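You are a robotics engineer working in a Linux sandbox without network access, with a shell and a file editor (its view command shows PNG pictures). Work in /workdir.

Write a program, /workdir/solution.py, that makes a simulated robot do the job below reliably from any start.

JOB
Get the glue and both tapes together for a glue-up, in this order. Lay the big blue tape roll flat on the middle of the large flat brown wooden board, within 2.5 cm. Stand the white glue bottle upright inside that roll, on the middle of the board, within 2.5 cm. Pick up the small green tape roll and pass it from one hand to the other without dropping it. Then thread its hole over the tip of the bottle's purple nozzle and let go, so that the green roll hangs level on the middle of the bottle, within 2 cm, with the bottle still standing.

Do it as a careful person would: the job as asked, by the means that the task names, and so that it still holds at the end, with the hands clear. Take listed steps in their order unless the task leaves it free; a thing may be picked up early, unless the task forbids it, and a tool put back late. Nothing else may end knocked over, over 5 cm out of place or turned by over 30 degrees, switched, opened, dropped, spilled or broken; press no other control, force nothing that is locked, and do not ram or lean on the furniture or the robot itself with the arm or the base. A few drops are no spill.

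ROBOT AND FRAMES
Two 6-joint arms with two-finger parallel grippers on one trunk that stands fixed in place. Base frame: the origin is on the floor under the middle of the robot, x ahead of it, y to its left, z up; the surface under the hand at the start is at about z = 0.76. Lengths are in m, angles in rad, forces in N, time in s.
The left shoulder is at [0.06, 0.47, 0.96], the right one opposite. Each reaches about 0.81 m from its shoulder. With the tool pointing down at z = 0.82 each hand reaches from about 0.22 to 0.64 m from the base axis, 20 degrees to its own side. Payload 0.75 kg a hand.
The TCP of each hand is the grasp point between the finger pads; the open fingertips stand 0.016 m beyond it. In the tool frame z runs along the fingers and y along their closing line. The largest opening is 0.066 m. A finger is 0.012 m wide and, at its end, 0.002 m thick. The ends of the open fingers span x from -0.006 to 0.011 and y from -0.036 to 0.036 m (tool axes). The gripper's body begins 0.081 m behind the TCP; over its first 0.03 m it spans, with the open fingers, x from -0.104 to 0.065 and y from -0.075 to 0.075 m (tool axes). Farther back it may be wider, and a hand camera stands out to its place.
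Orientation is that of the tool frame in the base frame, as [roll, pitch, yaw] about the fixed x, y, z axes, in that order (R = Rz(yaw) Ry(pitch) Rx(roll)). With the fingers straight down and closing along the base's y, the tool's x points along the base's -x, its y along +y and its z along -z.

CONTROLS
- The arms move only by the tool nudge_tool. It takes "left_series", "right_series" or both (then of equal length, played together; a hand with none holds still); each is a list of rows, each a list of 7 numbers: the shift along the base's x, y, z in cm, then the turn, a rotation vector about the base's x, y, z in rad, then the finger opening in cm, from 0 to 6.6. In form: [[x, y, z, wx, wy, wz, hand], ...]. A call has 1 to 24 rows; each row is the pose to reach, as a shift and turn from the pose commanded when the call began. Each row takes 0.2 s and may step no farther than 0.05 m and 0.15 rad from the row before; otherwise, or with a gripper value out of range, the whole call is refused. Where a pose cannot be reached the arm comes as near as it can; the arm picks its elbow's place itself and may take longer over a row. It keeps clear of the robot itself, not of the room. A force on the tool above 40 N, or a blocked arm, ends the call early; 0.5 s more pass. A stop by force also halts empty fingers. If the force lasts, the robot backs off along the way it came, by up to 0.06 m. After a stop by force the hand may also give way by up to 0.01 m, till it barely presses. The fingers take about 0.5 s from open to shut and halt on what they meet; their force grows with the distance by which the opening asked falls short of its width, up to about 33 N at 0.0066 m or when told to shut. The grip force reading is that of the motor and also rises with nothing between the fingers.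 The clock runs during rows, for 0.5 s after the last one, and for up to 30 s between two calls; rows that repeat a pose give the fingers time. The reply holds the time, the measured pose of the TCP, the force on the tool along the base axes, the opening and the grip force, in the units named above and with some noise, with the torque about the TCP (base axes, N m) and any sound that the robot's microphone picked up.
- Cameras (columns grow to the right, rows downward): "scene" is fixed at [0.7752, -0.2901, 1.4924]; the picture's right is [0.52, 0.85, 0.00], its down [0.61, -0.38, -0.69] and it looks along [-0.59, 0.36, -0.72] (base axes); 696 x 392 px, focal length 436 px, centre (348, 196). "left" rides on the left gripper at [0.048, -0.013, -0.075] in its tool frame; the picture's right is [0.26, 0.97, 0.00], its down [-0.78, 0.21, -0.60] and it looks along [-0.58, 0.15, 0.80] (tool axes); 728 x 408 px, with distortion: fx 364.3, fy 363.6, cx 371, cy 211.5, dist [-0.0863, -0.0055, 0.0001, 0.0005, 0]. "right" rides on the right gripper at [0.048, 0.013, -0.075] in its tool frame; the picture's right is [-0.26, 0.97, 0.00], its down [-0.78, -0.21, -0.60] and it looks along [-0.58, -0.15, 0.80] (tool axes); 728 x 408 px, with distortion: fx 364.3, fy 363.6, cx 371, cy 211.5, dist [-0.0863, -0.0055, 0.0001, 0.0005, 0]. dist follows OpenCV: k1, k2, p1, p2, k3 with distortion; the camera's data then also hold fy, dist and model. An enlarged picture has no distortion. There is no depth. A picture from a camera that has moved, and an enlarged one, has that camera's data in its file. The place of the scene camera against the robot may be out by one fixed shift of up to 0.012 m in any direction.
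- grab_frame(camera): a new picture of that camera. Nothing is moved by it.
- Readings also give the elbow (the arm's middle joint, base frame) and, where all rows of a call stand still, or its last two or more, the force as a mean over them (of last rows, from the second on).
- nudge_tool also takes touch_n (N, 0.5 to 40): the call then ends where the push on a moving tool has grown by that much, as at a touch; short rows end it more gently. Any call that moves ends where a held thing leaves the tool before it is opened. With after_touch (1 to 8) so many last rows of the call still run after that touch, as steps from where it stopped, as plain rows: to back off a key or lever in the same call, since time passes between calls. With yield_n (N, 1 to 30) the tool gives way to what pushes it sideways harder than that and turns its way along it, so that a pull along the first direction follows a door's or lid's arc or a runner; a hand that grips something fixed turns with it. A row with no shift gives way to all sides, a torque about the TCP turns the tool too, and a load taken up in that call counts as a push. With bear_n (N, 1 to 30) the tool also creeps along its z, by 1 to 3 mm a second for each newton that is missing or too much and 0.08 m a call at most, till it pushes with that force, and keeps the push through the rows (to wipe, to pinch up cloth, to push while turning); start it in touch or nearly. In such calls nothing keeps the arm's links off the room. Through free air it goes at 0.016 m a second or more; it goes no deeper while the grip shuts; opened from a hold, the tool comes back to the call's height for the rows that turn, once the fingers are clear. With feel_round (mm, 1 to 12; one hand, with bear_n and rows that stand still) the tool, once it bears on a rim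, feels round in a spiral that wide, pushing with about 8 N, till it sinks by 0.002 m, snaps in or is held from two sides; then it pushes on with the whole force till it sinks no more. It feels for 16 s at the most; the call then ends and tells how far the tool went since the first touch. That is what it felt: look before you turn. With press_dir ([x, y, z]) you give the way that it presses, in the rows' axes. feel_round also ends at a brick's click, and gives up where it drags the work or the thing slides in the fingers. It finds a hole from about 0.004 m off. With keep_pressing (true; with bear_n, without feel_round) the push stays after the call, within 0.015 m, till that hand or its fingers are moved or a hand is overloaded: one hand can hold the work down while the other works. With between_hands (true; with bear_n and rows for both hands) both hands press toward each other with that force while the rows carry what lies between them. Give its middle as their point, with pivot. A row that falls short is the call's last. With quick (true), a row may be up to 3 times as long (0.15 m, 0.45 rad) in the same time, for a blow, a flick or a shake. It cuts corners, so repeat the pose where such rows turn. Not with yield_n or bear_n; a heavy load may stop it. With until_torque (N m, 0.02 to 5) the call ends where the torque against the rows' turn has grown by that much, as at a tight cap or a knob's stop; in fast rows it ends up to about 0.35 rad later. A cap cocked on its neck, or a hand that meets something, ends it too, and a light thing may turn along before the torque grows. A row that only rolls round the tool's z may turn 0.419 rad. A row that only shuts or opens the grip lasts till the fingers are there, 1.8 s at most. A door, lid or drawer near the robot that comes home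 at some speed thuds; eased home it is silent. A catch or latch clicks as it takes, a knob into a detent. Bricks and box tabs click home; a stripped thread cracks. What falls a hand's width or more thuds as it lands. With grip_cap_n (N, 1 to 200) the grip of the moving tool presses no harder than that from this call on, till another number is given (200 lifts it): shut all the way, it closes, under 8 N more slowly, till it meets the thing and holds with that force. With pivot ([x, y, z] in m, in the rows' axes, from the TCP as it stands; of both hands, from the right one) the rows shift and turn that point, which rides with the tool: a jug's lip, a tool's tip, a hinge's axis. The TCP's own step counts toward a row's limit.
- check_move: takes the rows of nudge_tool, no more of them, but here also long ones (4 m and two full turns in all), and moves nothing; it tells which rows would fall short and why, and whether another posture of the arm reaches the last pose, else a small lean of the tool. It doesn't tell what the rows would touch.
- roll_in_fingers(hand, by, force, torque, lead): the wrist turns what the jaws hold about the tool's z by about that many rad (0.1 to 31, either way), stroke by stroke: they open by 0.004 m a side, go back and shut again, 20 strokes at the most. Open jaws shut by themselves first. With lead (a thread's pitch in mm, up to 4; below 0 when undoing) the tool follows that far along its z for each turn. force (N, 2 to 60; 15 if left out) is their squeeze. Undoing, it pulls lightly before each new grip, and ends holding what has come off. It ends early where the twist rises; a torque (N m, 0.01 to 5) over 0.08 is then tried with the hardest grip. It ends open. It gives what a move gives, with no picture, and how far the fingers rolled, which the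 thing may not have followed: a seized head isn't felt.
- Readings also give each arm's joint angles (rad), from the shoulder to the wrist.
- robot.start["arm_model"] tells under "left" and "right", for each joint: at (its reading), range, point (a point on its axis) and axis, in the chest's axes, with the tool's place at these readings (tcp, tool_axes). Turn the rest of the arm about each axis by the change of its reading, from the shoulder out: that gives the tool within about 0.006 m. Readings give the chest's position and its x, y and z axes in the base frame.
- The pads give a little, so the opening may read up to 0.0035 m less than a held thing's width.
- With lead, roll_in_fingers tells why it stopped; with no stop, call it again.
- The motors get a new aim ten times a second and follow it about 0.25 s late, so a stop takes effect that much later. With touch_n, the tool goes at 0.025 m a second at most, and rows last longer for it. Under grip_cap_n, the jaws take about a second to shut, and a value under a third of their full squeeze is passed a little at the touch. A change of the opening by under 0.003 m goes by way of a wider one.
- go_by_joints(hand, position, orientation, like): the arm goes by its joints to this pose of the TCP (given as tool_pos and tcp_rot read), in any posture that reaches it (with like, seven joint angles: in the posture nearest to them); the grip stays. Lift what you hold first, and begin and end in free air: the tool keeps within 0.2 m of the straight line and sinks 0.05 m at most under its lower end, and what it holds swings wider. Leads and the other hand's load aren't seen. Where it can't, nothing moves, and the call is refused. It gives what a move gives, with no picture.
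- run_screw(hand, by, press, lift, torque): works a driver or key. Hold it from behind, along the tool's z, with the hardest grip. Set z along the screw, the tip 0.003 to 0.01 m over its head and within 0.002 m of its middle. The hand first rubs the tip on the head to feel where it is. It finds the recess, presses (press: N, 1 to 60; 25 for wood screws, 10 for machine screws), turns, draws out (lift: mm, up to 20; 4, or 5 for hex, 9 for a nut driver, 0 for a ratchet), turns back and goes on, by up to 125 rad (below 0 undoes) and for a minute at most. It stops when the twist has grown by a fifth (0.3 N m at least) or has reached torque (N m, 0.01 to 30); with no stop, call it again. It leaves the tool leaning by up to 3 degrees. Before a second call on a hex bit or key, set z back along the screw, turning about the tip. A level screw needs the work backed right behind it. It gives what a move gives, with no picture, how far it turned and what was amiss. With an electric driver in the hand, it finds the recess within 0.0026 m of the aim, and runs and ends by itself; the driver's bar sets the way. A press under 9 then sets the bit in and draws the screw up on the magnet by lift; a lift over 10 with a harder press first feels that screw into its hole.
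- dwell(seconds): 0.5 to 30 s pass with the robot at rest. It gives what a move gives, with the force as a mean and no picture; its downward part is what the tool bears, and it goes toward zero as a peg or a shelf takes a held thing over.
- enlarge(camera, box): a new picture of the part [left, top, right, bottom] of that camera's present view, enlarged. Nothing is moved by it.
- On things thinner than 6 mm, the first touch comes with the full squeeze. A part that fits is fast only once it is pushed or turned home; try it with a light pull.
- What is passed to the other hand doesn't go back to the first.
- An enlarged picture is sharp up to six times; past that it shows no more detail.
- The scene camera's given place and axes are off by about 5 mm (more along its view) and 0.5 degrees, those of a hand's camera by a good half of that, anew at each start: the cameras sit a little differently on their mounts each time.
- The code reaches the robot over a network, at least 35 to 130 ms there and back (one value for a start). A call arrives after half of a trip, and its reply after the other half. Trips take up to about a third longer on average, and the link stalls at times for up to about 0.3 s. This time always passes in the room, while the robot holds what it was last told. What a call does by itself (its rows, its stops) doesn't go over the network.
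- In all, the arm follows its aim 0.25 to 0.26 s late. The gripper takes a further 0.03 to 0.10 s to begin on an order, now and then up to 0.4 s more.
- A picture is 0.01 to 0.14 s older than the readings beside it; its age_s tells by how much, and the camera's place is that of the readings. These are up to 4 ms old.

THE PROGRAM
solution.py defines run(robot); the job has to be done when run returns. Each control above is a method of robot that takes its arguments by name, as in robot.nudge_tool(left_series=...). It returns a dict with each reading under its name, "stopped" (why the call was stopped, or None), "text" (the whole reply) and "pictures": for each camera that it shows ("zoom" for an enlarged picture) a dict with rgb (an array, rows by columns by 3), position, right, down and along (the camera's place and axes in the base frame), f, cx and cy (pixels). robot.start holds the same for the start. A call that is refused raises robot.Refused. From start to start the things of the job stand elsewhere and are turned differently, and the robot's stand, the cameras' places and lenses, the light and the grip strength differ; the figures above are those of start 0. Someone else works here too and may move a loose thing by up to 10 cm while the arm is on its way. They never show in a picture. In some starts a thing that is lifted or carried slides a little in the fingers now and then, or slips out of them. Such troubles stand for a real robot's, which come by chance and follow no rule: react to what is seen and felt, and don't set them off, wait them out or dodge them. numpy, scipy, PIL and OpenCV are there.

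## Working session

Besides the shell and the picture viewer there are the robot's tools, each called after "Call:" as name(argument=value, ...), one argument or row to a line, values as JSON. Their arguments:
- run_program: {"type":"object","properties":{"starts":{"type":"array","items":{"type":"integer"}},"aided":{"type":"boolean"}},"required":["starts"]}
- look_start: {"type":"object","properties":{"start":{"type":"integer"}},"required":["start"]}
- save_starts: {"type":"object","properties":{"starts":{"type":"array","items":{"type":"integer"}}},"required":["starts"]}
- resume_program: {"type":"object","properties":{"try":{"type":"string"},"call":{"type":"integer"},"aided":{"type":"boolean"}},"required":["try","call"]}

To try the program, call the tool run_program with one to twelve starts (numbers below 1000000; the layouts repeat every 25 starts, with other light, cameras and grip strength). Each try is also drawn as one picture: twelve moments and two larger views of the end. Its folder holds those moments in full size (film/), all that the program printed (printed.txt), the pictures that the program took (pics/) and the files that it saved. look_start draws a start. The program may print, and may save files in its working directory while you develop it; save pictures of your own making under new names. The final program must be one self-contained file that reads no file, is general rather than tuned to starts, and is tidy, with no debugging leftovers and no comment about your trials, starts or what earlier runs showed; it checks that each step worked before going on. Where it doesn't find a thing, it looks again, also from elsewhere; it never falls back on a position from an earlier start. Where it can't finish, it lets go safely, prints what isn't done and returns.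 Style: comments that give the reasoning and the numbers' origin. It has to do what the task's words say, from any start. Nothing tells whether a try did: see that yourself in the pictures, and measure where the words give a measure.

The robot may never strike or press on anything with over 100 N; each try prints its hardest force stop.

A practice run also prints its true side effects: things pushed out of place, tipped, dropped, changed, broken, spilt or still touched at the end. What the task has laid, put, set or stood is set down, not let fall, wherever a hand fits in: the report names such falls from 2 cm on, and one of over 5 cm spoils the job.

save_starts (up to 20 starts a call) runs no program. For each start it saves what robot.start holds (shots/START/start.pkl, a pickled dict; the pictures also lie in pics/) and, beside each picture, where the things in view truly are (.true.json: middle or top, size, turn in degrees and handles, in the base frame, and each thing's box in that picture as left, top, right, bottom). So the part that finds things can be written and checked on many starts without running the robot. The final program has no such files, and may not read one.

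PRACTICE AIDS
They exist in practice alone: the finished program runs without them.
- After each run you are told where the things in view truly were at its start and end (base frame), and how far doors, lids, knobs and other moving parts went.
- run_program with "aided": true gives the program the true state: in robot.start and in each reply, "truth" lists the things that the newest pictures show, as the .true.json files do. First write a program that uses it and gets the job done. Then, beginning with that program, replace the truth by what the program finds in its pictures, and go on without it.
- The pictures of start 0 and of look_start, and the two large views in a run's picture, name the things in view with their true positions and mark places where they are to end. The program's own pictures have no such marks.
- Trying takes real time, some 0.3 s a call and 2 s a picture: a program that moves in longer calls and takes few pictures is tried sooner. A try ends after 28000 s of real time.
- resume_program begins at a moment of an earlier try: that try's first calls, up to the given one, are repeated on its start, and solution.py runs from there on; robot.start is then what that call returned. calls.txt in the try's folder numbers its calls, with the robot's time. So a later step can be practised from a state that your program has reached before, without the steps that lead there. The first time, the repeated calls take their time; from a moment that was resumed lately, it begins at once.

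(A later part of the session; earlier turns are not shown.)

```bash
cd /workdir && cat dev/src/f_plan.py
```

```text
# ---------------------------------------------------------------------------------------------
# Planning: every thing that is carried is round where it is held, so a grasp may be turned about
# the thing's axis, at the pick and again at the goal. All turns are tried, and weighed by how
# easy they are on the arm and how much room they leave.
# ---------------------------------------------------------------------------------------------

TURNS = np.arange(24) * 15 * DEG
CLUTTER_Z = BENCH_Z + 0.05      # the brush and the cloth stay under this; they are not sought
OVER_NOZZLE = 0.072             # this far over its seat, the green roll clears the nozzle by 18 mm
RELAY_COST = 25                 # weighs an extra pick and placing like a joint that is almost at its stop


class Grasp:
    """The tool's pose in a thing's frame, where it comes from, the opening it comes with, the
    width it should close on, and how far off it may be."""

    def __init__(self, tool, entry, opening, width, cost=0.0, play=0.004):
        self.tool, self.entry, self.opening, self.width, self.cost, self.play = tool, entry, opening, width, cost, play

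    def turned(self, angle):
        R = rot_z(angle)
        return Grasp(pose(axes=R) @ self.tool, R @ self.entry, self.opening, self.width, self.cost, self.play)

    def stations(self, T):
        """Tool poses on the way to a thing at T: where the camera sees it whole and a hand that is
        2 cm off still misses it, just short of it, and around it. A thing that leans by under
        10 degrees is come at as if it were level; the fingers set it so as they shut."""
        if lean(T) < 10 * DEG:
            T = shifted(levelled(T), (T - levelled(T))[:3, :3] @ to_world(self.tool, FINGERTIP * UP))
        near = shifted(self.tool, self.entry)
        return [T @ shifted(near, -0.07 * near[:3, 2]), T @ near, T @ self.tool]


def wall_grasps(roll):
    """One finger in the hole, one outside, the tips 4 mm over the roll's underside. The hand may
    lean along the wall to reach farther."""
    thickness = roll.radius - roll.hole
    for tilt, side in itertools.product(np.array([0, 15, 30, 45]) * DEG, (1, -1)):
        place = [roll.wall, -side * 0.006 * np.sin(tilt), 0.004 + FINGERTIP * np.cos(tilt) + 0.005 * np.sin(tilt)]
        yield Grasp(pose(place, tool_axes(side * np.pi / 2, tilt)), UP * (roll.height + 0.012),
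                    thickness + 0.7 * roll.hole + 0.008, thickness, (tilt / 0.5) ** 2)


def cap_grasps(bottle):
    """Across the stiff cap: the bottle then hangs plumb and is not squeezed."""
    for tilt, spin in itertools.product(np.array([30, 45, 60, 75]) * DEG, (0, np.pi)):
        axes = tool_axes(0, tilt, spin)
        place = UP * bottle.cap[:2, 0].mean() - (0.002 + 0.004 * np.cos(tilt)) * axes[:, 2] - 0.002 * axes[:, 0]
        yield Grasp(pose(place, axes), -0.045 * axes[:, 2], OPEN, 2 * bottle.cap[0, 1], ((tilt - 1.0) / 0.4) ** 2)


def face_grasps(roll, gap=0.013):
    """From the side, with a gap to each of the two flat faces, the tips 2.5 mm short of the hole:
    this leaves the hole free for the cap. It needs room on both sides of the roll."""
    for spin in (np.pi / 2, -np.pi / 2):
        axes = tool_axes(0, np.pi / 2, spin)
        place = np.array([-roll.hole - 0.0025 - FINGERTIP, 0, roll.height / 2]) - 0.002 * axes[:, 0]
        yield Grasp(pose(place, axes), -0.025 * axes[:, 2], roll.height + 2 * gap, roll.height, play=gap / 3)


def rim_grasps(roll):
    """Across the whole green roll, which leaves the hole free too and works on the bench. The
    fingers have only 2 mm to spare, so they come in level and guide the roll between them."""
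    for tilt, spin in itertools.product(np.array([30, 45]) * DEG, (0, np.pi)):
        axes = tool_axes(0, tilt, spin)
        place = UP * (0.005 + 0.005 * np.sin(tilt)) + (0.004 - FINGERTIP) * axes[:, 2] + UP * 0.004 * np.cos(tilt)
        yield Grasp(pose(place, axes), np.array([-0.035, 0, 0]), OPEN, 2 * roll.radius, cost=12, play=0.0015)


def askew(bottle, tool):
    """Grows as a hand comes at the bottle other than square on to one of its broad faces."""
    return (tool[:3, 2] @ bottle[:3, 0] / 0.2) ** 2


def strain(arm, q):
    """Grows as a joint nears its stop, the elbow gets straight or the two rolls get in line: there
    the arm could not make the corrections that the pictures will ask for."""
    short = np.r_[0.4 - arm.margins(q), 1.4 * (BEND + 0.75 - q[2]), 0.5 - abs(q[4])]
    return ((np.maximum(short, 0) / 0.15) ** 2).sum()


def ball_gap(balls, others):
    return (ball_distance(balls[:, :3], others) - balls[:, 3]).min()


def sight_gap(eye, point, balls):
    return (rod_distance(balls[:, :3], point, eye, 0) - balls[:, 3]).min()


class Planner:
    def __init__(self, world):
        self.world = world

    def room(self, balls, touched=(), gone=()):
        """The least gap between an arm's balls and the stand, the bench or a thing. The fingers
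        (the first ten balls) may meet what is `touched`; what is `gone` counts for nothing."""
        poses, hand = self.world.poses, balls[:-6]
        gaps = [(stand_distance(hand[:, :3]) - hand[:, 3]).min(), (hand[10:, 2] - hand[10:, 3]).min() - BENCH_Z - 0.02]
        for name in self.world.things():
            if name not in gone:
                part = hand[10:] if name in touched else hand
                gaps.append((SHAPES[name].distance(to_local(poses[name], part[:, :3])) - part[:, 3]).min())
        return min(gaps)

    def options(self, arm, stations, opening, touched=(), gone=(), watched=None):
        """(cost, postures) for each way in which the arm can pass through the tool poses."""
        for q in arm.postures(stations[0]):
            chain = [q]
            for T in stations[1:]:
                chain += [p for p in arm.postures(T) if np.abs(p - chain[-1]).max() < 1.0][:1]
            if len(chain) < len(stations):
                continue
            balls = [arm.balls(q, opening) for q in chain]
            room = min(self.room(b, touched, gone) for b in balls)
            if room > 0.001:
                over_clutter = (balls[-1][10:, 2] - balls[-1][10:, 3]).min() - CLUTTER_Z
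                cost = (max(strain(arm, q) for q in chain) + (max(0.03 - room, 0) / 0.008) ** 2
                        + (max(0.025 - over_clutter, 0) / 0.015) ** 2 + 0.1 * (chain[-1][3:] ** 2).sum())
                if watched is not None:
                    cost += 3 * ramp(sight_gap(self.world.poses["scene"][:3, 3], watched, balls[-1][10:]), 0.04, 0.0)
                yield cost, chain

    def picks(self, arm, name, grasp, T=None):
        """(cost, postures, turned grasp) for a thing, cheapest first."""
        gone = () if T is None else (name,)
        T = self.world.poses[name] if T is None else T
        found = [(cost + grasp.cost, chain, turned) for turned in map(grasp.turned, TURNS)
                 for cost, chain in self.options(arm, turned.stations(T), turned.opening, (name,), gone)]
        return sorted(found, key=lambda option: option[0])

    def placings(self, arm, name, grip, site, hover):
        """(cost, postures) for bringing a thing, level, from `hover` over a site down on to it,
        with the tool at `grip` in the thing's frame; cheapest first."""
        found = []
        for turn in TURNS:
            T = pose(site, rot_z(turn)) @ grip
            found += self.options(arm, [shifted(T, UP * hover), T], 0.04, SHAPES, (name,), site + UP * 0.02)
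        return sorted(found, key=lambda option: option[0])

    def threadings(self, arm, site):
        """(cost, tool pose) for each way in which an arm can put the green roll on a site."""
        return [(cost, arm.tool(chain[-1])) for grasp in face_grasps(SHAPES["green"])
                for cost, chain in self.placings(arm, "green", grasp.tool, site, OVER_NOZZLE)]

    def passing(self, site):
        """The easiest way to get the green roll on to a site: the arm that picks it up, its grasp
        and postures, and the arm that puts it on. If only one arm reaches both the roll and the
        site, that one does both, and first lays the roll where the other can pick it up."""
        arms, plans = list(self.world.arms.values()), []
        ends = [(min([cost for cost, _ in self.threadings(arm, site)], default=np.inf), arm) for arm in arms]
        for giver, grasp in itertools.product(arms, wall_grasps(SHAPES["green"])):
            for (first, chain, turned), (second, taker) in itertools.product(self.picks(giver, "green", grasp)[:1], ends):
                plans.append((first + second + RELAY_COST * (giver is taker), giver, turned, chain, taker))
        cost, *plan = min(plans, key=lambda plan: plan[0], default=[np.inf])
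        if cost == np.inf:
            raise Trouble("the arms cannot bring the green roll to the bottle")
        return plan

    def transfer(self, name, grasps, site, hover, arms, awkward):
        """The best (arm, grasp, postures at the pick, postures at the site) for moving a thing.
        awkward(thing's pose, tool's pose) is what the way that they face at the site costs."""
        plans = []
        for arm, grasp in itertools.product(arms, grasps):
            picks = self.picks(arm, name, grasp)[:12]
            for second, end in self.placings(arm, name, grasp.tool, site, hover)[:12] if picks else []:
                tool = arm.tool(end[-1])
                plans += [(first + second + 0.3 * np.abs(start[-1] - end[0]).sum() + awkward(tool @ inverse(turned.tool), tool),
                           arm, turned, start, end) for first, start, turned in picks]
        for _, arm, grasp, start, end in sorted(plans, key=lambda plan: plan[0])[:200]:
            if name != "bottle" or next(self.level_ways(arm, start[-1], end[0]), None):
                return arm, grasp, start, end
        raise Trouble(f"no free arm can bring the {LABELS[name]} to its place")

    @staticmethod
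    def level_ways(arm, start, goal):
        """Ways up, across and down that do not tip what is carried, the lowest first."""
        a, b = arm.tool(start), arm.tool(goal)
        for rise in (0.0, 0.02, 0.05, 0.1, 0.15, 0.2):
            z = max(a[2, 3], b[2, 3]) + rise
            path = arm.line(start, shifted(a, UP * (z - a[2, 3])), shifted(b, UP * (z - b[2, 3])), b)
            if path and np.abs(path[-1] - goal).max() < 0.1 and min(abs(q[4]) for q in path) > 0.15:
                yield path

    @staticmethod
    def joint_ways(arm, start, goal):
        """Ways that are straight in joint space, the arm more and more raised. Where the wrist
        has to bend the other way, it does so alone, in a short leg of its own."""
        shoulder, wrist = np.eye(6)[[1, 4]]
        for first, last in ((0, 0), (0.25, 0), (0, 0.25), (0.25, 0.25), (0.6, 0.25), (0.25, 0.6), (0.6, 0.6), (1.0, 1.0)):
            a, b = start - first * shoulder, goal - last * shoulder
            flip = [a + (b - a) * a[4] / (a[4] - b[4]) + 0.3 * np.sign(q[4]) * wrist for q in (a, b) if a[4] * b[4] < 0]
            if min(arm.margins(a)[1], arm.margins(b)[1]) > 0.05:
                yield [start, a, *flip, b, goal]

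    def gap(self, arm, q):
        """The least gap in a posture, for the arm and its load, also to the other arm and the clutter."""
        world, other = self.world, self.world.arms[OTHER[arm.hand]]
        load, others, balls, T = world.load(arm.hand), other.balls(other.q, other.width), arm.balls(q, arm.width), arm.tool(q)
        gaps = [self.room(balls, gone=load), ball_gap(balls, others), T[2, 3] - FINGERTIP - CLUTTER_Z + 0.02]
        for name in load:
            corners = np.vstack([part for _, part in SHAPES[name].parts])[::4]
            points = to_world(T @ inverse(world.poses[arm.hand]) @ world.poses[name], corners)
            gaps += [points[:, 2].min() - CLUTTER_Z + 0.02, stand_distance(points).min(), ball_distance(points, others).min()]
            gaps += [SHAPES[thing].distance(to_local(world.poses[thing], points)).min() for thing in world.things() if thing != name]
        return min(gaps)

    def way(self, arm, goals):
        """A way with 3 cm of room to the first of the postures that has one, else the roomiest.
        Near its ends, which may be tight by design, the gaps count for more."""
        load, best = self.world.load(arm.hand), (0.008, None)
        for goal in goals:
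            ends = [arm.tool(q)[:3, 3] for q in (arm.q, goal)]
            for way in itertools.chain(self.level_ways(arm, arm.q, goal) if load else (),
                                       self.joint_ways(arm, arm.q, goal) if load != ["bottle"] else ()):
                room = min(self.gap(arm, q) + max(0.03 - 0.5 * norm(arm.tool(q)[:3, 3] - ends).min(), 0) for q in dense(way))
                if room > 0.03:
                    return way
                best = max(best, (room, way), key=lambda option: option[0])
        if best[1] is None:
            raise Trouble(f"the {arm.hand} arm finds no clear way")
        return best[1]

    def perches(self, arm, site, busy):
        """The best postures from which an idle arm's camera sees a site, out of the way of the other arm's
        postures `busy` and out of the scene camera's sight of the things."""
        other, eye, found = self.world.arms[OTHER[arm.hand]], self.world.poses["scene"][:3, 3], []
        others, last = np.vstack([other.balls(q, OPEN) for q in busy]), other.balls(busy[-1], 0.03)[10:]
        toward = heading(site - SHOULDER[arm.hand])
        for swing, out, z in itertools.product(np.arange(-75, 76, 25) * DEG, (0.24, 0.32, 0.42), (1.06, 1.16)):
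            place = np.r_[SHOULDER[arm.hand][:2], z] + rot_z(toward + swing)[:, 0] * out
            # The free part of the picture lies 25 degrees off the fingers' direction.
            tilt = np.arctan2(norm((site - place)[:2]), z - site[2]) - 25 * DEG
            for q in arm.postures(pose(place, tool_axes(heading(site - place), tilt))):
                balls = arm.balls(q, OPEN)
                room = min(self.room(balls), ball_gap(balls, others))
                hides = sum(ramp(sight_gap(eye, point, balls), 0.08, 0.02) for point in
                            [site, site] + [self.world.poses[name][:3, 3] for name in self.world.things()])
                # Two cameras fix a place best when they look at it from different sides.
                alike = ((place - site) @ (eye - site) / norm(place - site) / norm(eye - site)) ** 2
                found.append((strain(arm, q) + (max(0.1 - room, 0) / 0.015) ** 2 + 2 * hides + 4 * alike
                              + 6 * ramp(sight_gap(place, site, last), 0.06, 0.0) + 3 * norm(place - site)
                              + 0.3 * np.abs(q - arm.q).sum(), q))
        return [q for _, q in sorted(found, key=lambda option: option[0])[:6]]

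    def meeting(self, giver, taker, site):
        """Where and how the green roll changes hands: (giver's posture, taker's postures, grasp).
        It stays near where it was picked up, so that there is something under it."""
        T, plans = self.world.poses["green"], []
        grip = inverse(T) @ giver.tool()
        way = ((site + SHOULDER[taker.hand]) / 2 - T[:3, 3]) * [1, 1, 0]
        grasps = [(grasp, sorted([(cost + askew(self.world.poses["bottle"], taker.tool(chain[-1])), chain) for cost, chain
                                  in self.placings(taker, "green", grasp.tool, site, OVER_NOZZLE)], key=lambda option: option[0]))
                  for grasp in face_grasps(SHAPES["green"])]
        for distance, rise in itertools.product((0, 0.08, 0.16, 0.24, 0.32), (0.10, 0.16)):
            place = T[:3, 3] + way / norm(way) * distance + UP * rise
            offers = [(cost, chain[0], turn) for turn in TURNS[::2] for cost, chain in
                      self.options(giver, [pose(place, rot_z(turn)) @ grip], 0.04, gone=("green",))]
            for grasp, placings in grasps:
                takes = self.picks(taker, "green", grasp, pose(place))[:5] if placings else []
                for (first, q, turn), (second, chain, turned) in itertools.product(offers, takes):
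                    gap = ball_gap(taker.balls(chain[-1], grasp.opening), giver.balls(q, 0.03))
                    body_gap = ball_gap(taker.balls(chain[-1], grasp.opening)[10:], giver.balls(q, 0.03)[10:])
                    cost = (first + second + placings[0][0] + 5 * distance + 10 * rise + (max(0.012 - gap, 0) / 0.003) ** 2
                            + (max(0.05 - body_gap, 0) / 0.012) ** 2 + 0.3 * np.abs(chain[-1] - placings[0][1][0]).sum())
                    plans.append((cost, q, chain, turned.turned(-turn)))
        if not plans:
            raise Trouble("the hands find no place to meet")
        return min(plans, key=lambda plan: plan[0])[1:]
```

```bash
cd /workdir && cat dev/src/g_job.py
```

```text
# ---------------------------------------------------------------------------------------------
# The job. Each round looks at how things stand and does the first step that is not done, so a
# thing that was moved, slid or fell is dealt with like any other state.
# ---------------------------------------------------------------------------------------------

ROUNDS = 14             # the job takes four; the rest are for troubles
STEPS = {"blue": "the blue roll does not lie flat on the middle of the board",
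         "bottle": "the glue bottle does not stand inside the blue roll",
         "green": "the green roll does not hang level on the bottle"}
# Heights over the goal at which a thing is lined up anew, and how closely (m). The first is clear
# of what it goes on or in; the bottle has 5 mm of play in the blue roll, the cap 3 mm in the green.
DESCENTS = {"blue": ((0.05, 0.005), (0.01, 0.004)),
            "bottle": ((0.05, 0.004), (0.032, 0.002), (0.01, 0.003)),
            "green": ((OVER_NOZZLE, 0.003), (0.036, 0.0012), (0.012, 0.002), (0.004, 0.0015))}
# Spots on the robot's own plate: flat, free and within reach of both arms.
PARKING = {"blue": np.array([0.05, 0.13, PLATE_Z]), "bottle": np.array([0.05, -0.12, PLATE_Z]),
           "green": np.array([0.05, 0.0, PLATE_Z])}


def any_way(thing, tool):
    """For a thing that may face any way at its goal."""
    return 0.0


def underhand(tool):
    """Whether the fingers close up and down, so that one of them is under what they hold."""
    return abs(tool[2, 1]) > 0.7


class Job:
    def __init__(self, robot):
        self.world = World(robot)
        self.arms, self.planner = self.world.arms, Planner(self.world)
        self.receiver = None                # the arm to which the green roll has been passed

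    def at(self, name):
        self.world.sync()
        if name in self.world.lost:
            raise Trouble(f"the {LABELS[name]} is not found")
        return self.world.poses[name]

    def site(self, name, height=0.0):
        """Where a thing's underside is to go, or the point at a height over that."""
        if name == "green":
            return to_world(self.at("bottle"), UP * (GREEN_SEAT + height))
        top = to_world(self.at("board"), UP * Board.height) + UP * height
        return top if name == "blue" else np.r_[self.at("blue")[:2, 3], top[2]]

    def done(self, name):
        """Whether a step holds: within 2 cm (the job allows 2.5, or 2 for the green roll) and 4.5 degrees."""
        if name in self.world.held or self.world.lost & {name, "board", "bottle" if name == "green" else "blue"}:
            return False
        T = self.at(name)
        miss = T[:3, 3] - self.site("green" if name == "green" else "blue")
        return (norm(miss[:2]) < (0.01 if name == "green" else 0.02) and abs(miss[2]) < 0.008 and lean(T) < 4.5 * DEG
                and norm((T[:3, 3] - self.site(name))[:2]) < 0.02 and (name != "green" or self.receiver is not None))

    # ----- Moves -----

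    def travel(self, arm, goals):
        """Brings an arm, with its load, to the first of the postures to which there is a clear way."""
        self.world.sync()
        arm.sweep(self.planner.way(arm, goals), 0.15 if self.world.load(arm.hand) else 0.22)

    def watch(self, arm, site, busy):
        """Puts an idle arm out of the other's way, to serve as a third camera."""
        if arm.grip < OPEN and not self.world.load(arm.hand):
            arm.fingers(OPEN)
        self.travel(arm, self.planner.perches(arm, site, busy))

    def line_up(self, arm, goal, names, tolerance):
        """Moves the tool to goal(), looks, and corrects until it is there."""
        for _ in range(4):
            arm.glide(goal())
            self.world.look(*names)
            miss = move_between(arm.tool(), goal())
            if norm(miss[:3]) > 0.025:
                raise Trouble("something has moved")
            if norm(miss[:3]) < tolerance and norm(miss[3:]) < 2 * DEG:
                return
        if norm(miss[:3]) > tolerance + 0.003:
            raise Trouble(f"the {arm.hand} hand does not get to its place")

    def back_off(self, arm):
        """Takes a hand out of close quarters: up with a load or from above, else along its fingers."""
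        T, loaded = arm.tool(), bool(self.world.load(arm.hand))
        near = shifted(T, 0.04 * (UP if loaded or T[2, 2] < -0.65 else -T[:3, 2]))
        far = shifted(near, 0.05 * (UP if loaded else -T[:3, 2]))
        path = arm.line(arm.q, near, far, step=0.01) or arm.line(arm.q, near, step=0.01)
        if path:
            arm.follow(path, 0.05)

    # ----- Taking and putting -----

    def take(self, arm, name, grasp, start):
        """Goes to the first station of a grasp, closes in on the thing and grips it."""
        planned = self.at(name)
        if arm.grip < OPEN:
            arm.fingers(OPEN)
        self.travel(arm, [start])
        self.world.look(name, afresh=True)
        if norm((self.at(name) - planned)[:3, 3]) > 0.035:
            raise Trouble(f"the {LABELS[name]} has been moved")
        # The thing may have been turned too; the hand keeps to the side that it has come from.
        grasp = grasp.turned(heading(self.at(name)[:3, :2].T @ planned[:3, 0]))
        self.line_up(arm, lambda: grasp.stations(self.at(name))[1], [name], grasp.play)
        if grasp.opening < OPEN:
            arm.fingers(grasp.opening)
        self.line_up(arm, lambda: grasp.stations(self.at(name))[2], [name], 0.003)
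        arm.fingers(0)
        self.world.sync()
        # The pads give up to 3.5 mm, and flat pads bridge the curve of a roll's hole.
        if not -0.005 < arm.width - grasp.width < 0.006:
            raise Trouble(f"the fingers did not close on the {LABELS[name]}")
        self.world.loosen(name, spreads(0.003, 0.002, 3, 5))
        self.world.held[name] = arm.hand

    def fetch(self, arm, name, grasp, start, end, site):
        """Picks a thing up, with the other arm watching the site that it will go to."""
        self.watch(self.arms[OTHER[arm.hand]], site, [arm.q] + start + end)
        self.take(arm, name, grasp, start[0])
        arm.glide(shifted(arm.tool(), UP * (OVER_NOZZLE if underhand(arm.tool()) else 0.055)))
        self.world.look(name)

    def carry(self, arm, name, foot, site, hover, awkward):
        """Brings a thing over a site. `foot` is the frame on the thing that is to come level on it.
        Gives the tool's goal as a function of where the foot shall be."""
        def goal(point):
            T = self.at(name) @ foot
            return pose(point, levelled(T)[:3, :3]) @ inverse(T) @ arm.tool()

        def cost(option):
            tool = arm.tool(option[1][-1])
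            return option[0] + 0.3 * np.abs(option[1][0] - arm.q).sum() + awkward(tool @ inverse(grip), tool)

        grip = inverse(self.at(name) @ foot) @ arm.tool()
        self.travel(arm, [chain[0] for _, chain in sorted(self.planner.placings(arm, name, grip, site, hover), key=cost)[:12]])
        return goal

    def set_down(self, arm, name, site, around, awkward):
        """Carries a thing to site(0), lowering it in stages to site(height), and lets go."""
        self.world.look(afresh=True)
        planned = site(0)
        goal = self.carry(arm, name, np.eye(4), planned, DESCENTS[name][0][0], awkward)
        self.world.look(name, around, afresh=True)
        if norm(site(0) - planned) > 0.03:
            raise Trouble(f"the {LABELS[around]} has been moved")
        for height, tolerance in DESCENTS[name]:
            self.line_up(arm, lambda: goal(site(height)), [name, around], tolerance)
        for depth in (0.001, 0.002):        # a little too low, so that it bears for sure, and lightly
            arm.glide(goal(site(-depth)), speed=0.02)
            self.world.look(name, around)
            gap = self.at(name)[2, 3] - site(0)[2]
            if gap < 0.0006:
                break
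        if gap > 0.005:
            raise Trouble(f"the {LABELS[name]} does not go all the way down")
        self.let_go(arm, name)
        self.world.look(name, around)

    def park(self, arm, name):
        """Puts a thing down on the robot's plate. This must work even if it cannot be seen."""
        foot, grip = np.eye(4), inverse(self.at(name)) @ arm.tool()
        if underhand(grip):                 # slanted by 40 degrees, its far edge touches before the hand does
            foot = pose(grip[:3, 2] * SHAPES[name].radius, rot(40 * DEG * np.cross(grip[:3, 2], UP)))
        goal = self.carry(arm, name, foot, PARKING[name], 0.05, any_way)
        for height in (0.03, 0.01, -0.002):
            with suppress(Trouble):
                self.world.look(name)
            arm.glide(goal(PARKING[name] + UP * height), speed=0.03)
        self.let_go(arm, name)

    def let_go(self, arm, name):
        self.world.sync()
        arm.fingers(arm.width + (0.014 if underhand(arm.tool()) else 0.022))
        self.world.held.pop(name, None)
        self.world.loosen(name, spreads(0.003, 0.003, 4, 5))
        self.back_off(arm)

    # ----- The steps -----

    def stack(self, name, grasps, around, awkward=any_way):
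        for other in set(self.world.held) - {name}:
            self.park(self.arms[self.world.held[other]], other)
        if name not in self.world.held:
            self.at(name)
            arm, *plan = self.planner.transfer(name, list(grasps), self.site(name), DESCENTS[name][0][0],
                                               self.arms.values(), awkward)
            self.fetch(arm, name, *plan, self.site(name, 0.03))
        self.set_down(self.arms[self.world.held[name]], name, lambda height: self.site(name, height), around, awkward)

    def lay_blue(self):
        self.stack("blue", wall_grasps(SHAPES["blue"]), "board")

    def stand_bottle(self):
        """The bottle is stood with a broad face toward the hand that will bring the green roll."""
        seat, ways = self.site("bottle", GREEN_SEAT), []
        with suppress(Trouble):
            self.at("green")
            ways = self.planner.threadings(self.receiver or self.planner.passing(seat)[-1], seat)[:24]
        self.stack("bottle", cap_grasps(SHAPES["bottle"]), "blue",
                   lambda bottle, _: min([cost + askew(bottle, tool) for cost, tool in ways], default=0))

    def hang_green(self):
        if "green" not in self.world.held:
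            self.pick_green()
        arm = self.arms[self.world.held["green"]]
        other = self.arms[OTHER[arm.hand]]
        if self.receiver is None:
            mine, theirs = (min([cost for cost, _ in self.planner.threadings(a, self.site("green"))], default=np.inf)
                            for a in (arm, other))
            if theirs <= mine + RELAY_COST:
                self.hand_over(arm, other)
                arm = other
        # A hand that still has a finger in the hole lays the roll where it can be taken in a better way.
        pads = to_world(arm.tool(), np.outer((-0.5, 0.5), (0, arm.width, 0)))
        if norm(to_local(self.at("green"), pads)[:, :2]).min() < SHAPES["green"].wall:
            self.watch(other, PARKING["green"], [arm.q])
            self.park(arm, "green")
        else:
            self.thread(arm)

    def pick_green(self):
        """Once passed, the roll stays with the receiver: if it hangs askew or has slipped out, that
        hand takes it again, if it can with a grasp that leaves the hole free."""
        roll, place, seat, end = SHAPES["green"], self.at("green")[:3, 3], self.site("green"), []
        if self.receiver is None:
            arm, grasp, start, _ = self.planner.passing(seat)
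        else:
            try:
                arm, grasp, start, end = self.planner.transfer(
                    "green", [*face_grasps(roll, 0.005), *rim_grasps(roll)], seat, OVER_NOZZLE, [self.receiver],
                    lambda _, tool: askew(self.at("bottle"), tool))
            except Trouble:
                if norm(place - seat) < 0.06 or norm(place - PARKING["green"]) < 0.04:
                    raise
                arm, grasp, start, end = self.planner.transfer(
                    "green", list(wall_grasps(roll)), PARKING["green"], 0.05, [self.receiver], any_way)
        self.fetch(arm, "green", grasp, start, end, place)

    def hand_over(self, giver, taker):
        offer, chain, grasp = self.planner.meeting(giver, taker, self.site("green"))
        self.travel(giver, [offer])
        self.world.look("green")
        start = min(taker.postures(grasp.stations(self.at("green"))[0]) or chain[:1], key=lambda q: np.abs(q - chain[0]).sum())
        self.take(taker, "green", grasp, start)
        self.receiver = taker
        giver.fingers(giver.width + 0.014)
        self.back_off(giver)
        self.world.look("green")

    def thread(self, arm):
        """The roll comes to rest on the two narrow sides of the bottle's shoulder, and can rock
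        between them. It stays level if it is centred and bears there before the fingers open."""
        def site(height):
            return self.site("green", height)

        def awkward(_, tool):
            return askew(self.at("bottle"), tool)

        placings = self.planner.placings(arm, "green", inverse(self.at("green")) @ arm.tool(), site(0), OVER_NOZZLE)
        placings.sort(key=lambda option: option[0] + awkward(None, arm.tool(option[1][-1])))
        self.watch(self.arms[OTHER[arm.hand]], site(0), [arm.q] + [q for _, chain in placings[:2] for q in chain])
        self.set_down(arm, "green", site, "bottle", awkward)

    # ----- The rounds -----

    def survey(self):
        """Looks at everything. What is not found is sought from other places, around where it
        was last or where the others are, or else where the scene camera points."""
        world = self.world
        if world.things():
            world.look(afresh=True)
        if world.search_lost():
            return
        eye, along = world.poses["scene"][:3, 3], world.poses["scene"][:3, 2]
        known = [name for name in SHAPES if name in world.lost and name in world.poses] or world.things()
        places = [world.poses[name][:3, 3] for name in known] or [eye + along * (BENCH_Z - eye[2]) / along[2]]
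        middle = np.r_[np.mean(places, 0)[:2], BENCH_Z]
        for site in [middle, *(middle + oval(0.22, 0.22, 0, count=4))]:
            for arm in self.arms.values():
                with suppress(Trouble):
                    self.watch(arm, site, [self.arms[OTHER[arm.hand]].q])
            if world.search_lost():
                return

    def recover(self):
        """Lets things settle, and takes the hands out of close quarters, an empty one first."""
        for arm in self.arms.values():
            with suppress(Trouble):
                arm.call(self.world.robot.dwell, arm.aim, seconds=1.0)
        self.world.note_drops()
        for arm in sorted(self.arms.values(), key=lambda arm: len(self.world.load(arm.hand))):
            with suppress(Trouble):
                if arm.grip == 0 and not self.world.load(arm.hand):
                    arm.fingers(arm.width + 0.01)
                if self.planner.gap(arm, arm.q) < 0.025:
                    self.back_off(arm)

    def run(self):
        steps = {"blue": self.lay_blue, "bottle": self.stand_bottle, "green": self.hang_green}
        troubles = []
        self.world.calibrate_mounts()
        for _ in range(ROUNDS):
            try:
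                self.survey()
                left = [step for name, step in steps.items() if not self.done(name)]
                if not left:
                    break
                left[0]()
            except Trouble as trouble:
                print(f"Trouble: {trouble}.")
                troubles.append(str(trouble))
                self.recover()
                if troubles[-4:] == [str(trouble)] * 4:     # more of the same would not help
                    break
        for name, hand in list(self.world.held.items()):
            try:
                self.park(self.arms[hand], name)
            except Trouble as trouble:
                print(f"The {LABELS[name]} could not be put down: {trouble}")
        undone = [text for name, text in STEPS.items() if not self.done(name)]
        print("Not done: " + "; ".join(undone) + "." if undone else "The job is done.")


def run(robot):
    Job(robot).run()
```

```bash
cd /workdir && cat dev/src/e_world.py
```

```text
# ---------------------------------------------------------------------------------------------
# What is known of the world: one pose each for the scene camera, the hands and the things,
# with a common covariance that moves widen and pictures narrow.
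# ---------------------------------------------------------------------------------------------

# The robot's own stand, as measured on it: the plate that bears the arms, their feet and the mast.
PLATE_Z = 0.8325
PLATE_LOW, PLATE_HIGH = (-0.26, -0.62, BENCH_Z), (0.16, 0.62, PLATE_Z)
FOOT_LOW, FOOT_HIGH = (-0.15, 0.39, PLATE_Z), (0.13, 0.55, 0.92)        # of the left arm
MAST = np.array([[-0.21, 0.0, 0.84], [-0.21, 0.0, 1.6]])

# How far the true joints lie off their readings (rad); this stays much the same during a job.
JOINT_SPREAD = np.array([0.012, 0.012, 0.012, 0.045, 0.035, 0.045])

# Straight edges of the open fingers as the left camera sees them (tool frame, mm; mirrored for
# the right), each with the finger on its right, and how much each counts.
FINGER_EDGES = np.array([[[12.8, -58.6, -19.5], [7.6, -36.3, 17.4]], [[6.7, -33.8, 18.4], [-1.1, -33.7, 18.4]],
                         [[-0.6, -32.7, 9.0], [-6.1, -32.8, -47.6]], [[-12.8, 33.7, -35.2], [-2.0, 33.1, 10.0]],
                         [[-0.7, 34.6, 18.7], [6.0, 34.5, 18.6]], [[8.3, 37.4, 17.3], [6.2, 65.9, -8.2]]]) / 1000
FINGER_WEIGHTS = (1, 0.5, 1, 1, 0.5, 1)


def stand_distance(p):
    mirrored = np.c_[p[:, 0], np.abs(p[:, 1]), p[:, 2]]
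    return np.min([box_distance(p, PLATE_LOW, PLATE_HIGH), box_distance(mirrored, FOOT_LOW, FOOT_HIGH),
                   rod_distance(p, *MAST, 0.035)], 0)


def ball_distance(p, balls):
    return (norm(p[:, None] - balls[:, :3]) - balls[:, 3]).min(1)


def spreads(across=0.0, height=0.0, tilt=0.0, turn=0.0):
    """Standard deviations of a pose: in m across and in height, in degrees of tilt and of turn."""
    return np.array([across, across, height, tilt * DEG, tilt * DEG, turn * DEG])


def mount_shift(hand, view):
    """How far a hand camera sits off its given place, from where the dark open fingers show."""
    mirror = np.array([1, -SIDE[hand], 1])
    shift = np.zeros(3)
    for half, step, blur in ((10, 1, 2.5), (1.25, 0.25, 1.2)):
        shade = np.log(cv2.GaussianBlur(view.rgb.mean(2), (0, 0), blur) + 0.08)
        slope = np.dstack(np.gradient(shade)[::-1]).astype(np.float32)
        shifts = shift + np.array(list(itertools.product(np.arange(-half, half + step / 2, step), repeat=3))) / 1000
        score = 0
        for edge, weight in zip(FINGER_EDGES * mirror, FINGER_WEIGHTS):
            pixels, _ = view.project(view.mount, np.linspace(*edge, 20) - shifts[:, None])
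            dx, dy = (pixels[:, -1] - pixels[:, 0]).mean(0) * mirror[1]
            score = score + weight * np.tanh(sample(slope, pixels) @ [dy, -dx] / np.hypot(dx, dy) * 6 * blur).mean(1)
        shift = shifts[score.argmax()]
    return shift


class World:
    def __init__(self, robot):
        self.robot = robot
        self.arms = {hand: Arm(robot, hand) for hand in HANDS}
        self.lenses = robot.start["pictures"]
        self.poses = {"scene": camera_pose(self.lenses["scene"])}
        self.mounts = {"scene": np.eye(4)}
        self.covariance = 1e-8 * np.eye(6 * len(UNKNOWNS))
        self.held = {}                      # thing: the hand that carries it
        self.lost = set(SHAPES)             # the things that have yet to be found
        self.synced = {}                    # hand: its joint readings and their levers when last carried forward
        # The scene camera's spread is its stated error.
        self.put("scene", self.poses["scene"], spreads(0.009, 0.009, 0.5, 0.5))
        for hand, arm in self.arms.items():
            self.mounts[hand] = inverse(arm.read_pose) @ camera_pose(self.lenses[hand])
            self.synced[hand] = arm.read, arm.jacobian(arm.q)
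            self.put(hand, arm.tool(), spreads(0.004, 0.004, 0.6, 0.6))
            self.loosen_joints(hand, 1.0)

    def things(self):
        return [name for name in SHAPES if name in self.poses and name not in self.lost]

    def load(self, hand):
        return [name for name in self.held if self.held[name] == hand]

    def put(self, name, T, spread):
        """Sets a body's pose anew, apart from all that was known of it."""
        self.poses[name] = T
        self.covariance[SLOT[name]] = self.covariance[:, SLOT[name]] = 0
        self.covariance[SLOT[name], SLOT[name]] = np.diag(spread ** 2)

    def loosen(self, name, spread, about=None):
        """Allows for an unseen move of a body, with all that it carries, about a point."""
        about = self.poses[name][:3, 3] if about is None else about
        G = np.zeros((len(self.covariance), 6))
        for body in [name] + self.load(name):
            G[SLOT[body]] = lever(self.poses[body][:3, 3] - about)
        self.covariance = self.covariance + G * spread ** 2 @ G.T

    def loosen_joints(self, hand, share):
        """Allows for an arm's joints lying further off their readings, by a share of what is usual."""
        G = np.zeros((len(self.covariance), 6))
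        G[SLOT[hand + " joints"]] = np.eye(6)
        for body in [hand] + self.load(hand):
            G[SLOT[body]] = lever((self.poses[body] - self.poses[hand])[:3, 3]) @ self.synced[hand][1]
        self.covariance = self.covariance + G * (share * JOINT_SPREAD) ** 2 @ G.T

    def sync(self):
        """Carries the hands, what they hold and their doubts forward to the newest readings."""
        for hand, arm in self.arms.items():
            (read, levers), old, new = self.synced[hand], self.poses[hand], arm.tool()
            self.synced[hand] = arm.read, arm.jacobian(arm.q)
            same, F = np.eye(len(self.covariance)), np.eye(len(self.covariance))
            F[SLOT[hand], SLOT[hand + " joints"]] = self.synced[hand][1] - levers
            for thing in self.load(hand):
                in_hand = same[SLOT[thing]] - lever((self.poses[thing] - old)[:3, 3]) @ same[SLOT[hand]]
                self.poses[thing] = new @ np.linalg.inv(old) @ self.poses[thing]
                F[SLOT[thing]] = (lever((self.poses[thing] - new)[:3, 3]) @ F[SLOT[hand]]
                                  + np.kron(np.eye(2), new[:3, :3] @ old[:3, :3].T) @ in_hand)
            self.poses[hand], self.covariance = new, F @ self.covariance @ F.T
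            # What the joints' offsets leave unexplained is about 4 mm and half a degree on a long move.
            share = min(norm(arm.read - read) / 1.5, 1.0)
            self.loosen(hand, share * spreads(0.004, 0.004, 0.6, 0.6))
            self.loosen_joints(hand, 0.15 * share)

    def calibrate_mounts(self):
        for hand, arm in self.arms.items():
            if arm.width < OPEN - 0.001:
                arm.fingers(OPEN)
            self.mounts[hand] = shifted(self.mounts[hand], mount_shift(hand, self.photograph(hand)))

    def photograph(self, camera, points=None):
        """An enlarged picture of the part of a camera's view that holds the points (or of all of
        it); None if they are out of its sight, or too far from a hand. Enlarged pictures are sharp and free of distortion."""
        lens = self.lenses[camera]
        size = np.array(lens["rgb"].shape[1::-1], float)
        low, high = np.zeros(2), size
        if points is not None:
            p = to_local(self.poses[camera] @ self.mounts[camera], points)
            if p[:, 2].max() < 0.02 or (camera in HANDS and norm(p).min() > 0.8):
                return None
            plane = np.clip(p[:, :2] / np.maximum(p[:, 2:], 0.02), -1.2, 1.2)
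            pixels = [lens["cx"], lens["cy"]] + lens["f"] * plane * (1 + lens.get("dist", [0])[0] * norm(plane)[:, None] ** 2)
            low, high = np.maximum(pixels.min(0), low), np.minimum(pixels.max(0), high)
            if (high - low).min() < 12:
                return None
            half = size / 2 * max(((high - low) / size).max(), 1 / 6)       # sharp up to six times
            middle = np.clip((low + high) / 2, half, size - half)
            low, high = middle - half, middle + half
        reply = self.robot.enlarge(camera=camera, box=np.r_[low, high].round().astype(int).tolist())
        return View(reply["pictures"]["zoom"], camera, self.mounts[camera])

    def views_of(self, names):
        points = []
        for name in names:
            shape = SHAPES[name]
            r = shape.radius + 0.012
            points.append(to_world(self.poses[name], np.array(list(itertools.product((-r, r), (-r, r), (-0.01, shape.height + 0.01))))))
        views = [self.photograph(camera, np.vstack(points)) for camera in ("scene", *HANDS)]
        return [view for view in views if view]

    def solids(self, poses, view, name):
        """Distance functions of whatever may stand between a camera and a thing."""
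        solids = [stand_distance]
        solids += [lambda p, other=other: SHAPES[other].distance(to_local(poses[other], p))
                   for other in self.things() if other != name]
        for hand, arm in self.arms.items():
            solids.append(lambda p, arm=arm: finger_distance(to_local(poses[arm.hand], p), arm.width) - 0.001)
            if hand != view.carrier:
                solids.append(lambda p, balls=arm.balls(arm.q, arm.width)[10:]: ball_distance(p, balls))
        sight = np.linspace(to_world(poses[name], UP * SHAPES[name].height / 2), view.camera(poses)[:3, 3], 30)
        size = np.hypot(SHAPES[name].radius, SHAPES[name].height / 2)
        return [solid for solid in solids if (solid(sight) - np.linspace(size, 0, 30)).min() < 0.02]

    def accept(self, poses, covariance):
        """Takes fitted poses over; the joints' offsets follow as far as they are bound up with them."""
        seen = np.r_[tuple(SLOT[name] for name in poses)]
        change = np.concatenate([move_between(self.poses[name], T) for name, T in poses.items()])
        change = self.covariance[:, seen] @ np.linalg.solve(self.covariance[np.ix_(seen, seen)], change)
        self.poses, self.covariance = dict(poses), (covariance + covariance.T) / 2
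        for hand, arm in self.arms.items():
            arm.calibrate(poses[hand], change[SLOT[hand + " joints"]])

    def note_drops(self):
        """Fingers that have shut to under 4 mm hold none of the things any more."""
        self.sync()
        for name in [name for name, hand in self.held.items() if self.arms[hand].width < 0.004]:
            del self.held[name]
            self.lost.add(name)

    def look(self, *names, afresh=False):
        """Measures all that the three cameras show around the named things (with none named,
        around all); afresh, it allows that someone has moved them. One that is not where it
        was is sought; Trouble if a named one is not found."""
        self.note_drops()
        for name in self.lost.intersection(names):
            raise Trouble(f"the {LABELS[name]} is lost")
        self.loosen("scene", spreads(0.0002, 0.0002, 0.01, 0.01))
        for hand in HANDS:
            self.loosen(hand, spreads(0.0005, 0.0005, 0.2, 0.2))
        for name in self.things():
            if name in self.held:           # it may have slid or turned between the fingers
                self.loosen(name, spreads(0.002, 0.002, 3, 3), self.poses[self.held[name]][:3, 3])
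            elif afresh and name in (names or SHAPES):
                self.loosen(name, spreads(0.018, 0.0001, 0.05, 10))
            else:
                self.loosen(name, spreads(0.001, 0.0001, 0.05, 1))

        views = self.views_of(names or self.things())
        poses, covariance, support = fit(self.poses, self.covariance, views, self.things(), self.solids)
        gone = [name for name in self.things() if missing(support, name, name in names)]
        for name in gone:
            if not self.search(name) and name in names:
                self.lost |= {name} - set(self.held)
                raise Trouble(f"the {LABELS[name]} is not where it was")
        if gone:
            views = self.views_of(names or self.things())
            poses, covariance, support = fit(self.poses, self.covariance, views, self.things(), self.solids)
        # If one view misses a thing that another shows clearly, a hand may be elsewhere than thought.
        for hand in HANDS:
            if any(possible > max(40, 2.2 * found) and clear(support, name) and hand in (view.carrier, self.held.get(name))
                   for (view, name), (found, possible) in support.items()):
                before = self.covariance
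                self.loosen_joints(hand, 1.5)
                second = fit(self.poses, self.covariance, views, self.things(), self.solids)
                if sum(second[2].values())[0] > sum(support.values())[0] + 40:
                    poses, covariance, support = second
                else:
                    self.covariance = before
        self.accept(poses, covariance)

    def search(self, name, views=None):
        """Seeks a thing in the whole of all views; each guess is tried on enlarged pictures, first
        as resting squarely, then as askew. True if it is found."""
        self.sync()
        before = dict(self.poses), self.covariance.copy()
        for T, squarely in self.guesses(name, views):
            self.put(name, T, spreads(0.015))
            close_ups = self.views_of([name])
            for spread in [spreads(0.015, 0.0005, 0.2, 20)] * squarely + [spreads(0.015, 0.01, 15, 20)]:
                self.put(name, T, spread)
                poses, covariance, support = fit(self.poses, self.covariance, close_ups, [name], self.solids)
                if clear(support, name):
                    self.accept(poses, covariance)
                    self.lost.discard(name)
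                    return True
            self.poses, self.covariance = dict(before[0]), before[1].copy()
        return False

    def search_lost(self):
        """True if no thing is lost any more. The board comes first, since the others may lie on it."""
        views = self.lost and [self.photograph(camera) for camera in ("scene", *HANDS)]
        return all([self.search(name, views) for name in ("board", "blue", "bottle", "green") if name in self.lost])

    def guesses(self, name, views):
        """Poses that a thing may have, the likeliest first, and whether it would rest on something flat."""
        if name in self.held:               # it can only have swung about the fingers' closing line
            hand, T = self.poses[self.held[name]], self.poses[name]
            swings = [(abs(angle), hand @ pose(axes=rot_y(angle)) @ inverse(hand) @ T) for angle in np.arange(-4, 5) * 22 * DEG]
            swings = [(angle + 0.5 * lean(swung), swung) for angle, swung in swings if lean(swung) < lean(T) + 30 * DEG]
            yield from ((swung, False) for _, swung in sorted(swings, key=lambda swing: swing[0]))
            return
        views = views or [self.photograph(camera) for camera in ("scene", *HANDS)]
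        last, shape = self.poses.get(name), SHAPES[name]
        bottle = self.poses["bottle"] if name == "green" and "bottle" in self.things() else None
        on_bottle = bottle is not None and last is not None and norm((bottle - last)[:2, 3]) < 0.05
        if on_bottle:
            yield bottle @ pose(UP * GREEN_SEAT), False
        yield from ((T, True) for T in self.candidates(name, views, shape.upright))
        if on_bottle:                       # caught on the nozzle, it leans by some 35 degrees on the cap's edge
            yield from ((bottle @ turn @ pose((0.008, 0, 0.157), rot_y(35 * DEG)), False) for turn in stances(6, 2 * np.pi))
        if last is not None:
            yield last, False
            yield from ((T, True) for T in self.candidates(name, views, shape.fallen))

    def floor(self, name, point):
        """The height of what a thing would rest on at a point."""
        tops = [BENCH_Z] + [PLATE_Z] * (box_distance(np.r_[point[:2], BENCH_Z], PLATE_LOW, PLATE_HIGH) <= 0).item()
        for other in BASES[name] & set(self.things()) - set(self.held):
            top = self.poses[other][2, 3] + SHAPES[other].height
            if SHAPES[other].distance(to_local(self.poses[other], np.r_[point[:2], top])) < 0.005:
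                tops.append(top)
        return max(tops)

    def candidates(self, name, views, stances):
        """The three places with a thing's colour where its shape, in one of the stances, fits best."""
        shape, ranked = SHAPES[name], []
        levels = [BENCH_Z, PLATE_Z] + [self.poses[other][2, 3] + SHAPES[other].height for other in BASES[name] & set(self.things())]
        for view, level, stance in itertools.product(views, levels, stances):
            camera, mark = view.camera(self.poses), to_world(stance, shape.mark)
            eye = camera[:3, 3]

            def under(pixels):
                rays = np.c_[(pixels - view.centre) / view.f, np.ones(len(pixels))] @ camera[:3, :3].T
                return eye + rays * (level + mark[2] - eye[2]) / np.minimum(rays[:, 2:], -1e-6) - mark

            spots = under(np.argwhere(view.colour(shape.colour)[::2, ::2] > 0.5)[:, ::-1] * 2)
            spots = spots[np.minimum(*(norm(spots - SHOULDER[hand]) for hand in HANDS)) < 1.0]
            cells, counts = np.unique((spots[:, :2] / 0.04).round(), axis=0, return_counts=True)
            for cell, count in zip(cells * 0.04, counts):
                pixel, depth = view.project(camera, np.r_[cell, level] + mark)
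                # The board fills whole cells; a roll or a cap has 1 square cm of colour in one at least.
                if count * (2 * depth / view.f) ** 2 < (6e-4 if name == "board" else 1e-4):
                    continue
                if level > BENCH_Z and max(self.floor(name, cell + step) for step in oval(0.03, 0.03, 0, count=6)[:, :2]) < level:
                    continue
                shift, score = match(view, {**self.poses, name: shifted(stance, np.r_[cell, level])}, name, 0.035 * view.f / depth, 0.003)
                spot = under(pixel + shift[None])[0]
                ranked.append((score - 0.2 * (abs(self.floor(name, spot) - level) > 0.001), shifted(stance, spot)))
        best = []
        for score, T in sorted(ranked, key=lambda entry: -entry[0]):
            if score > 0.3 and all(norm(T[:3, 3] - other[:3, 3]) > 0.05 for other in best):
                best.append(T)
        return best[:3]


def clear(support, name):
    """Whether some view shows a thing beyond doubt."""
    return any(thing == name and found > max(0.65 * possible, 25) for (_, thing), (found, possible) in support.items())


def missing(support, name, needed):
    """Whether the views that should show a thing do not. One that is needed must be in some view."""
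    found, possible = sum((counts for (_, thing), counts in support.items() if thing == name), np.zeros(2))
    return not clear(support, name) and (found < max(0.45 * possible, 8) if needed else possible > max(40, 3 * found))
```

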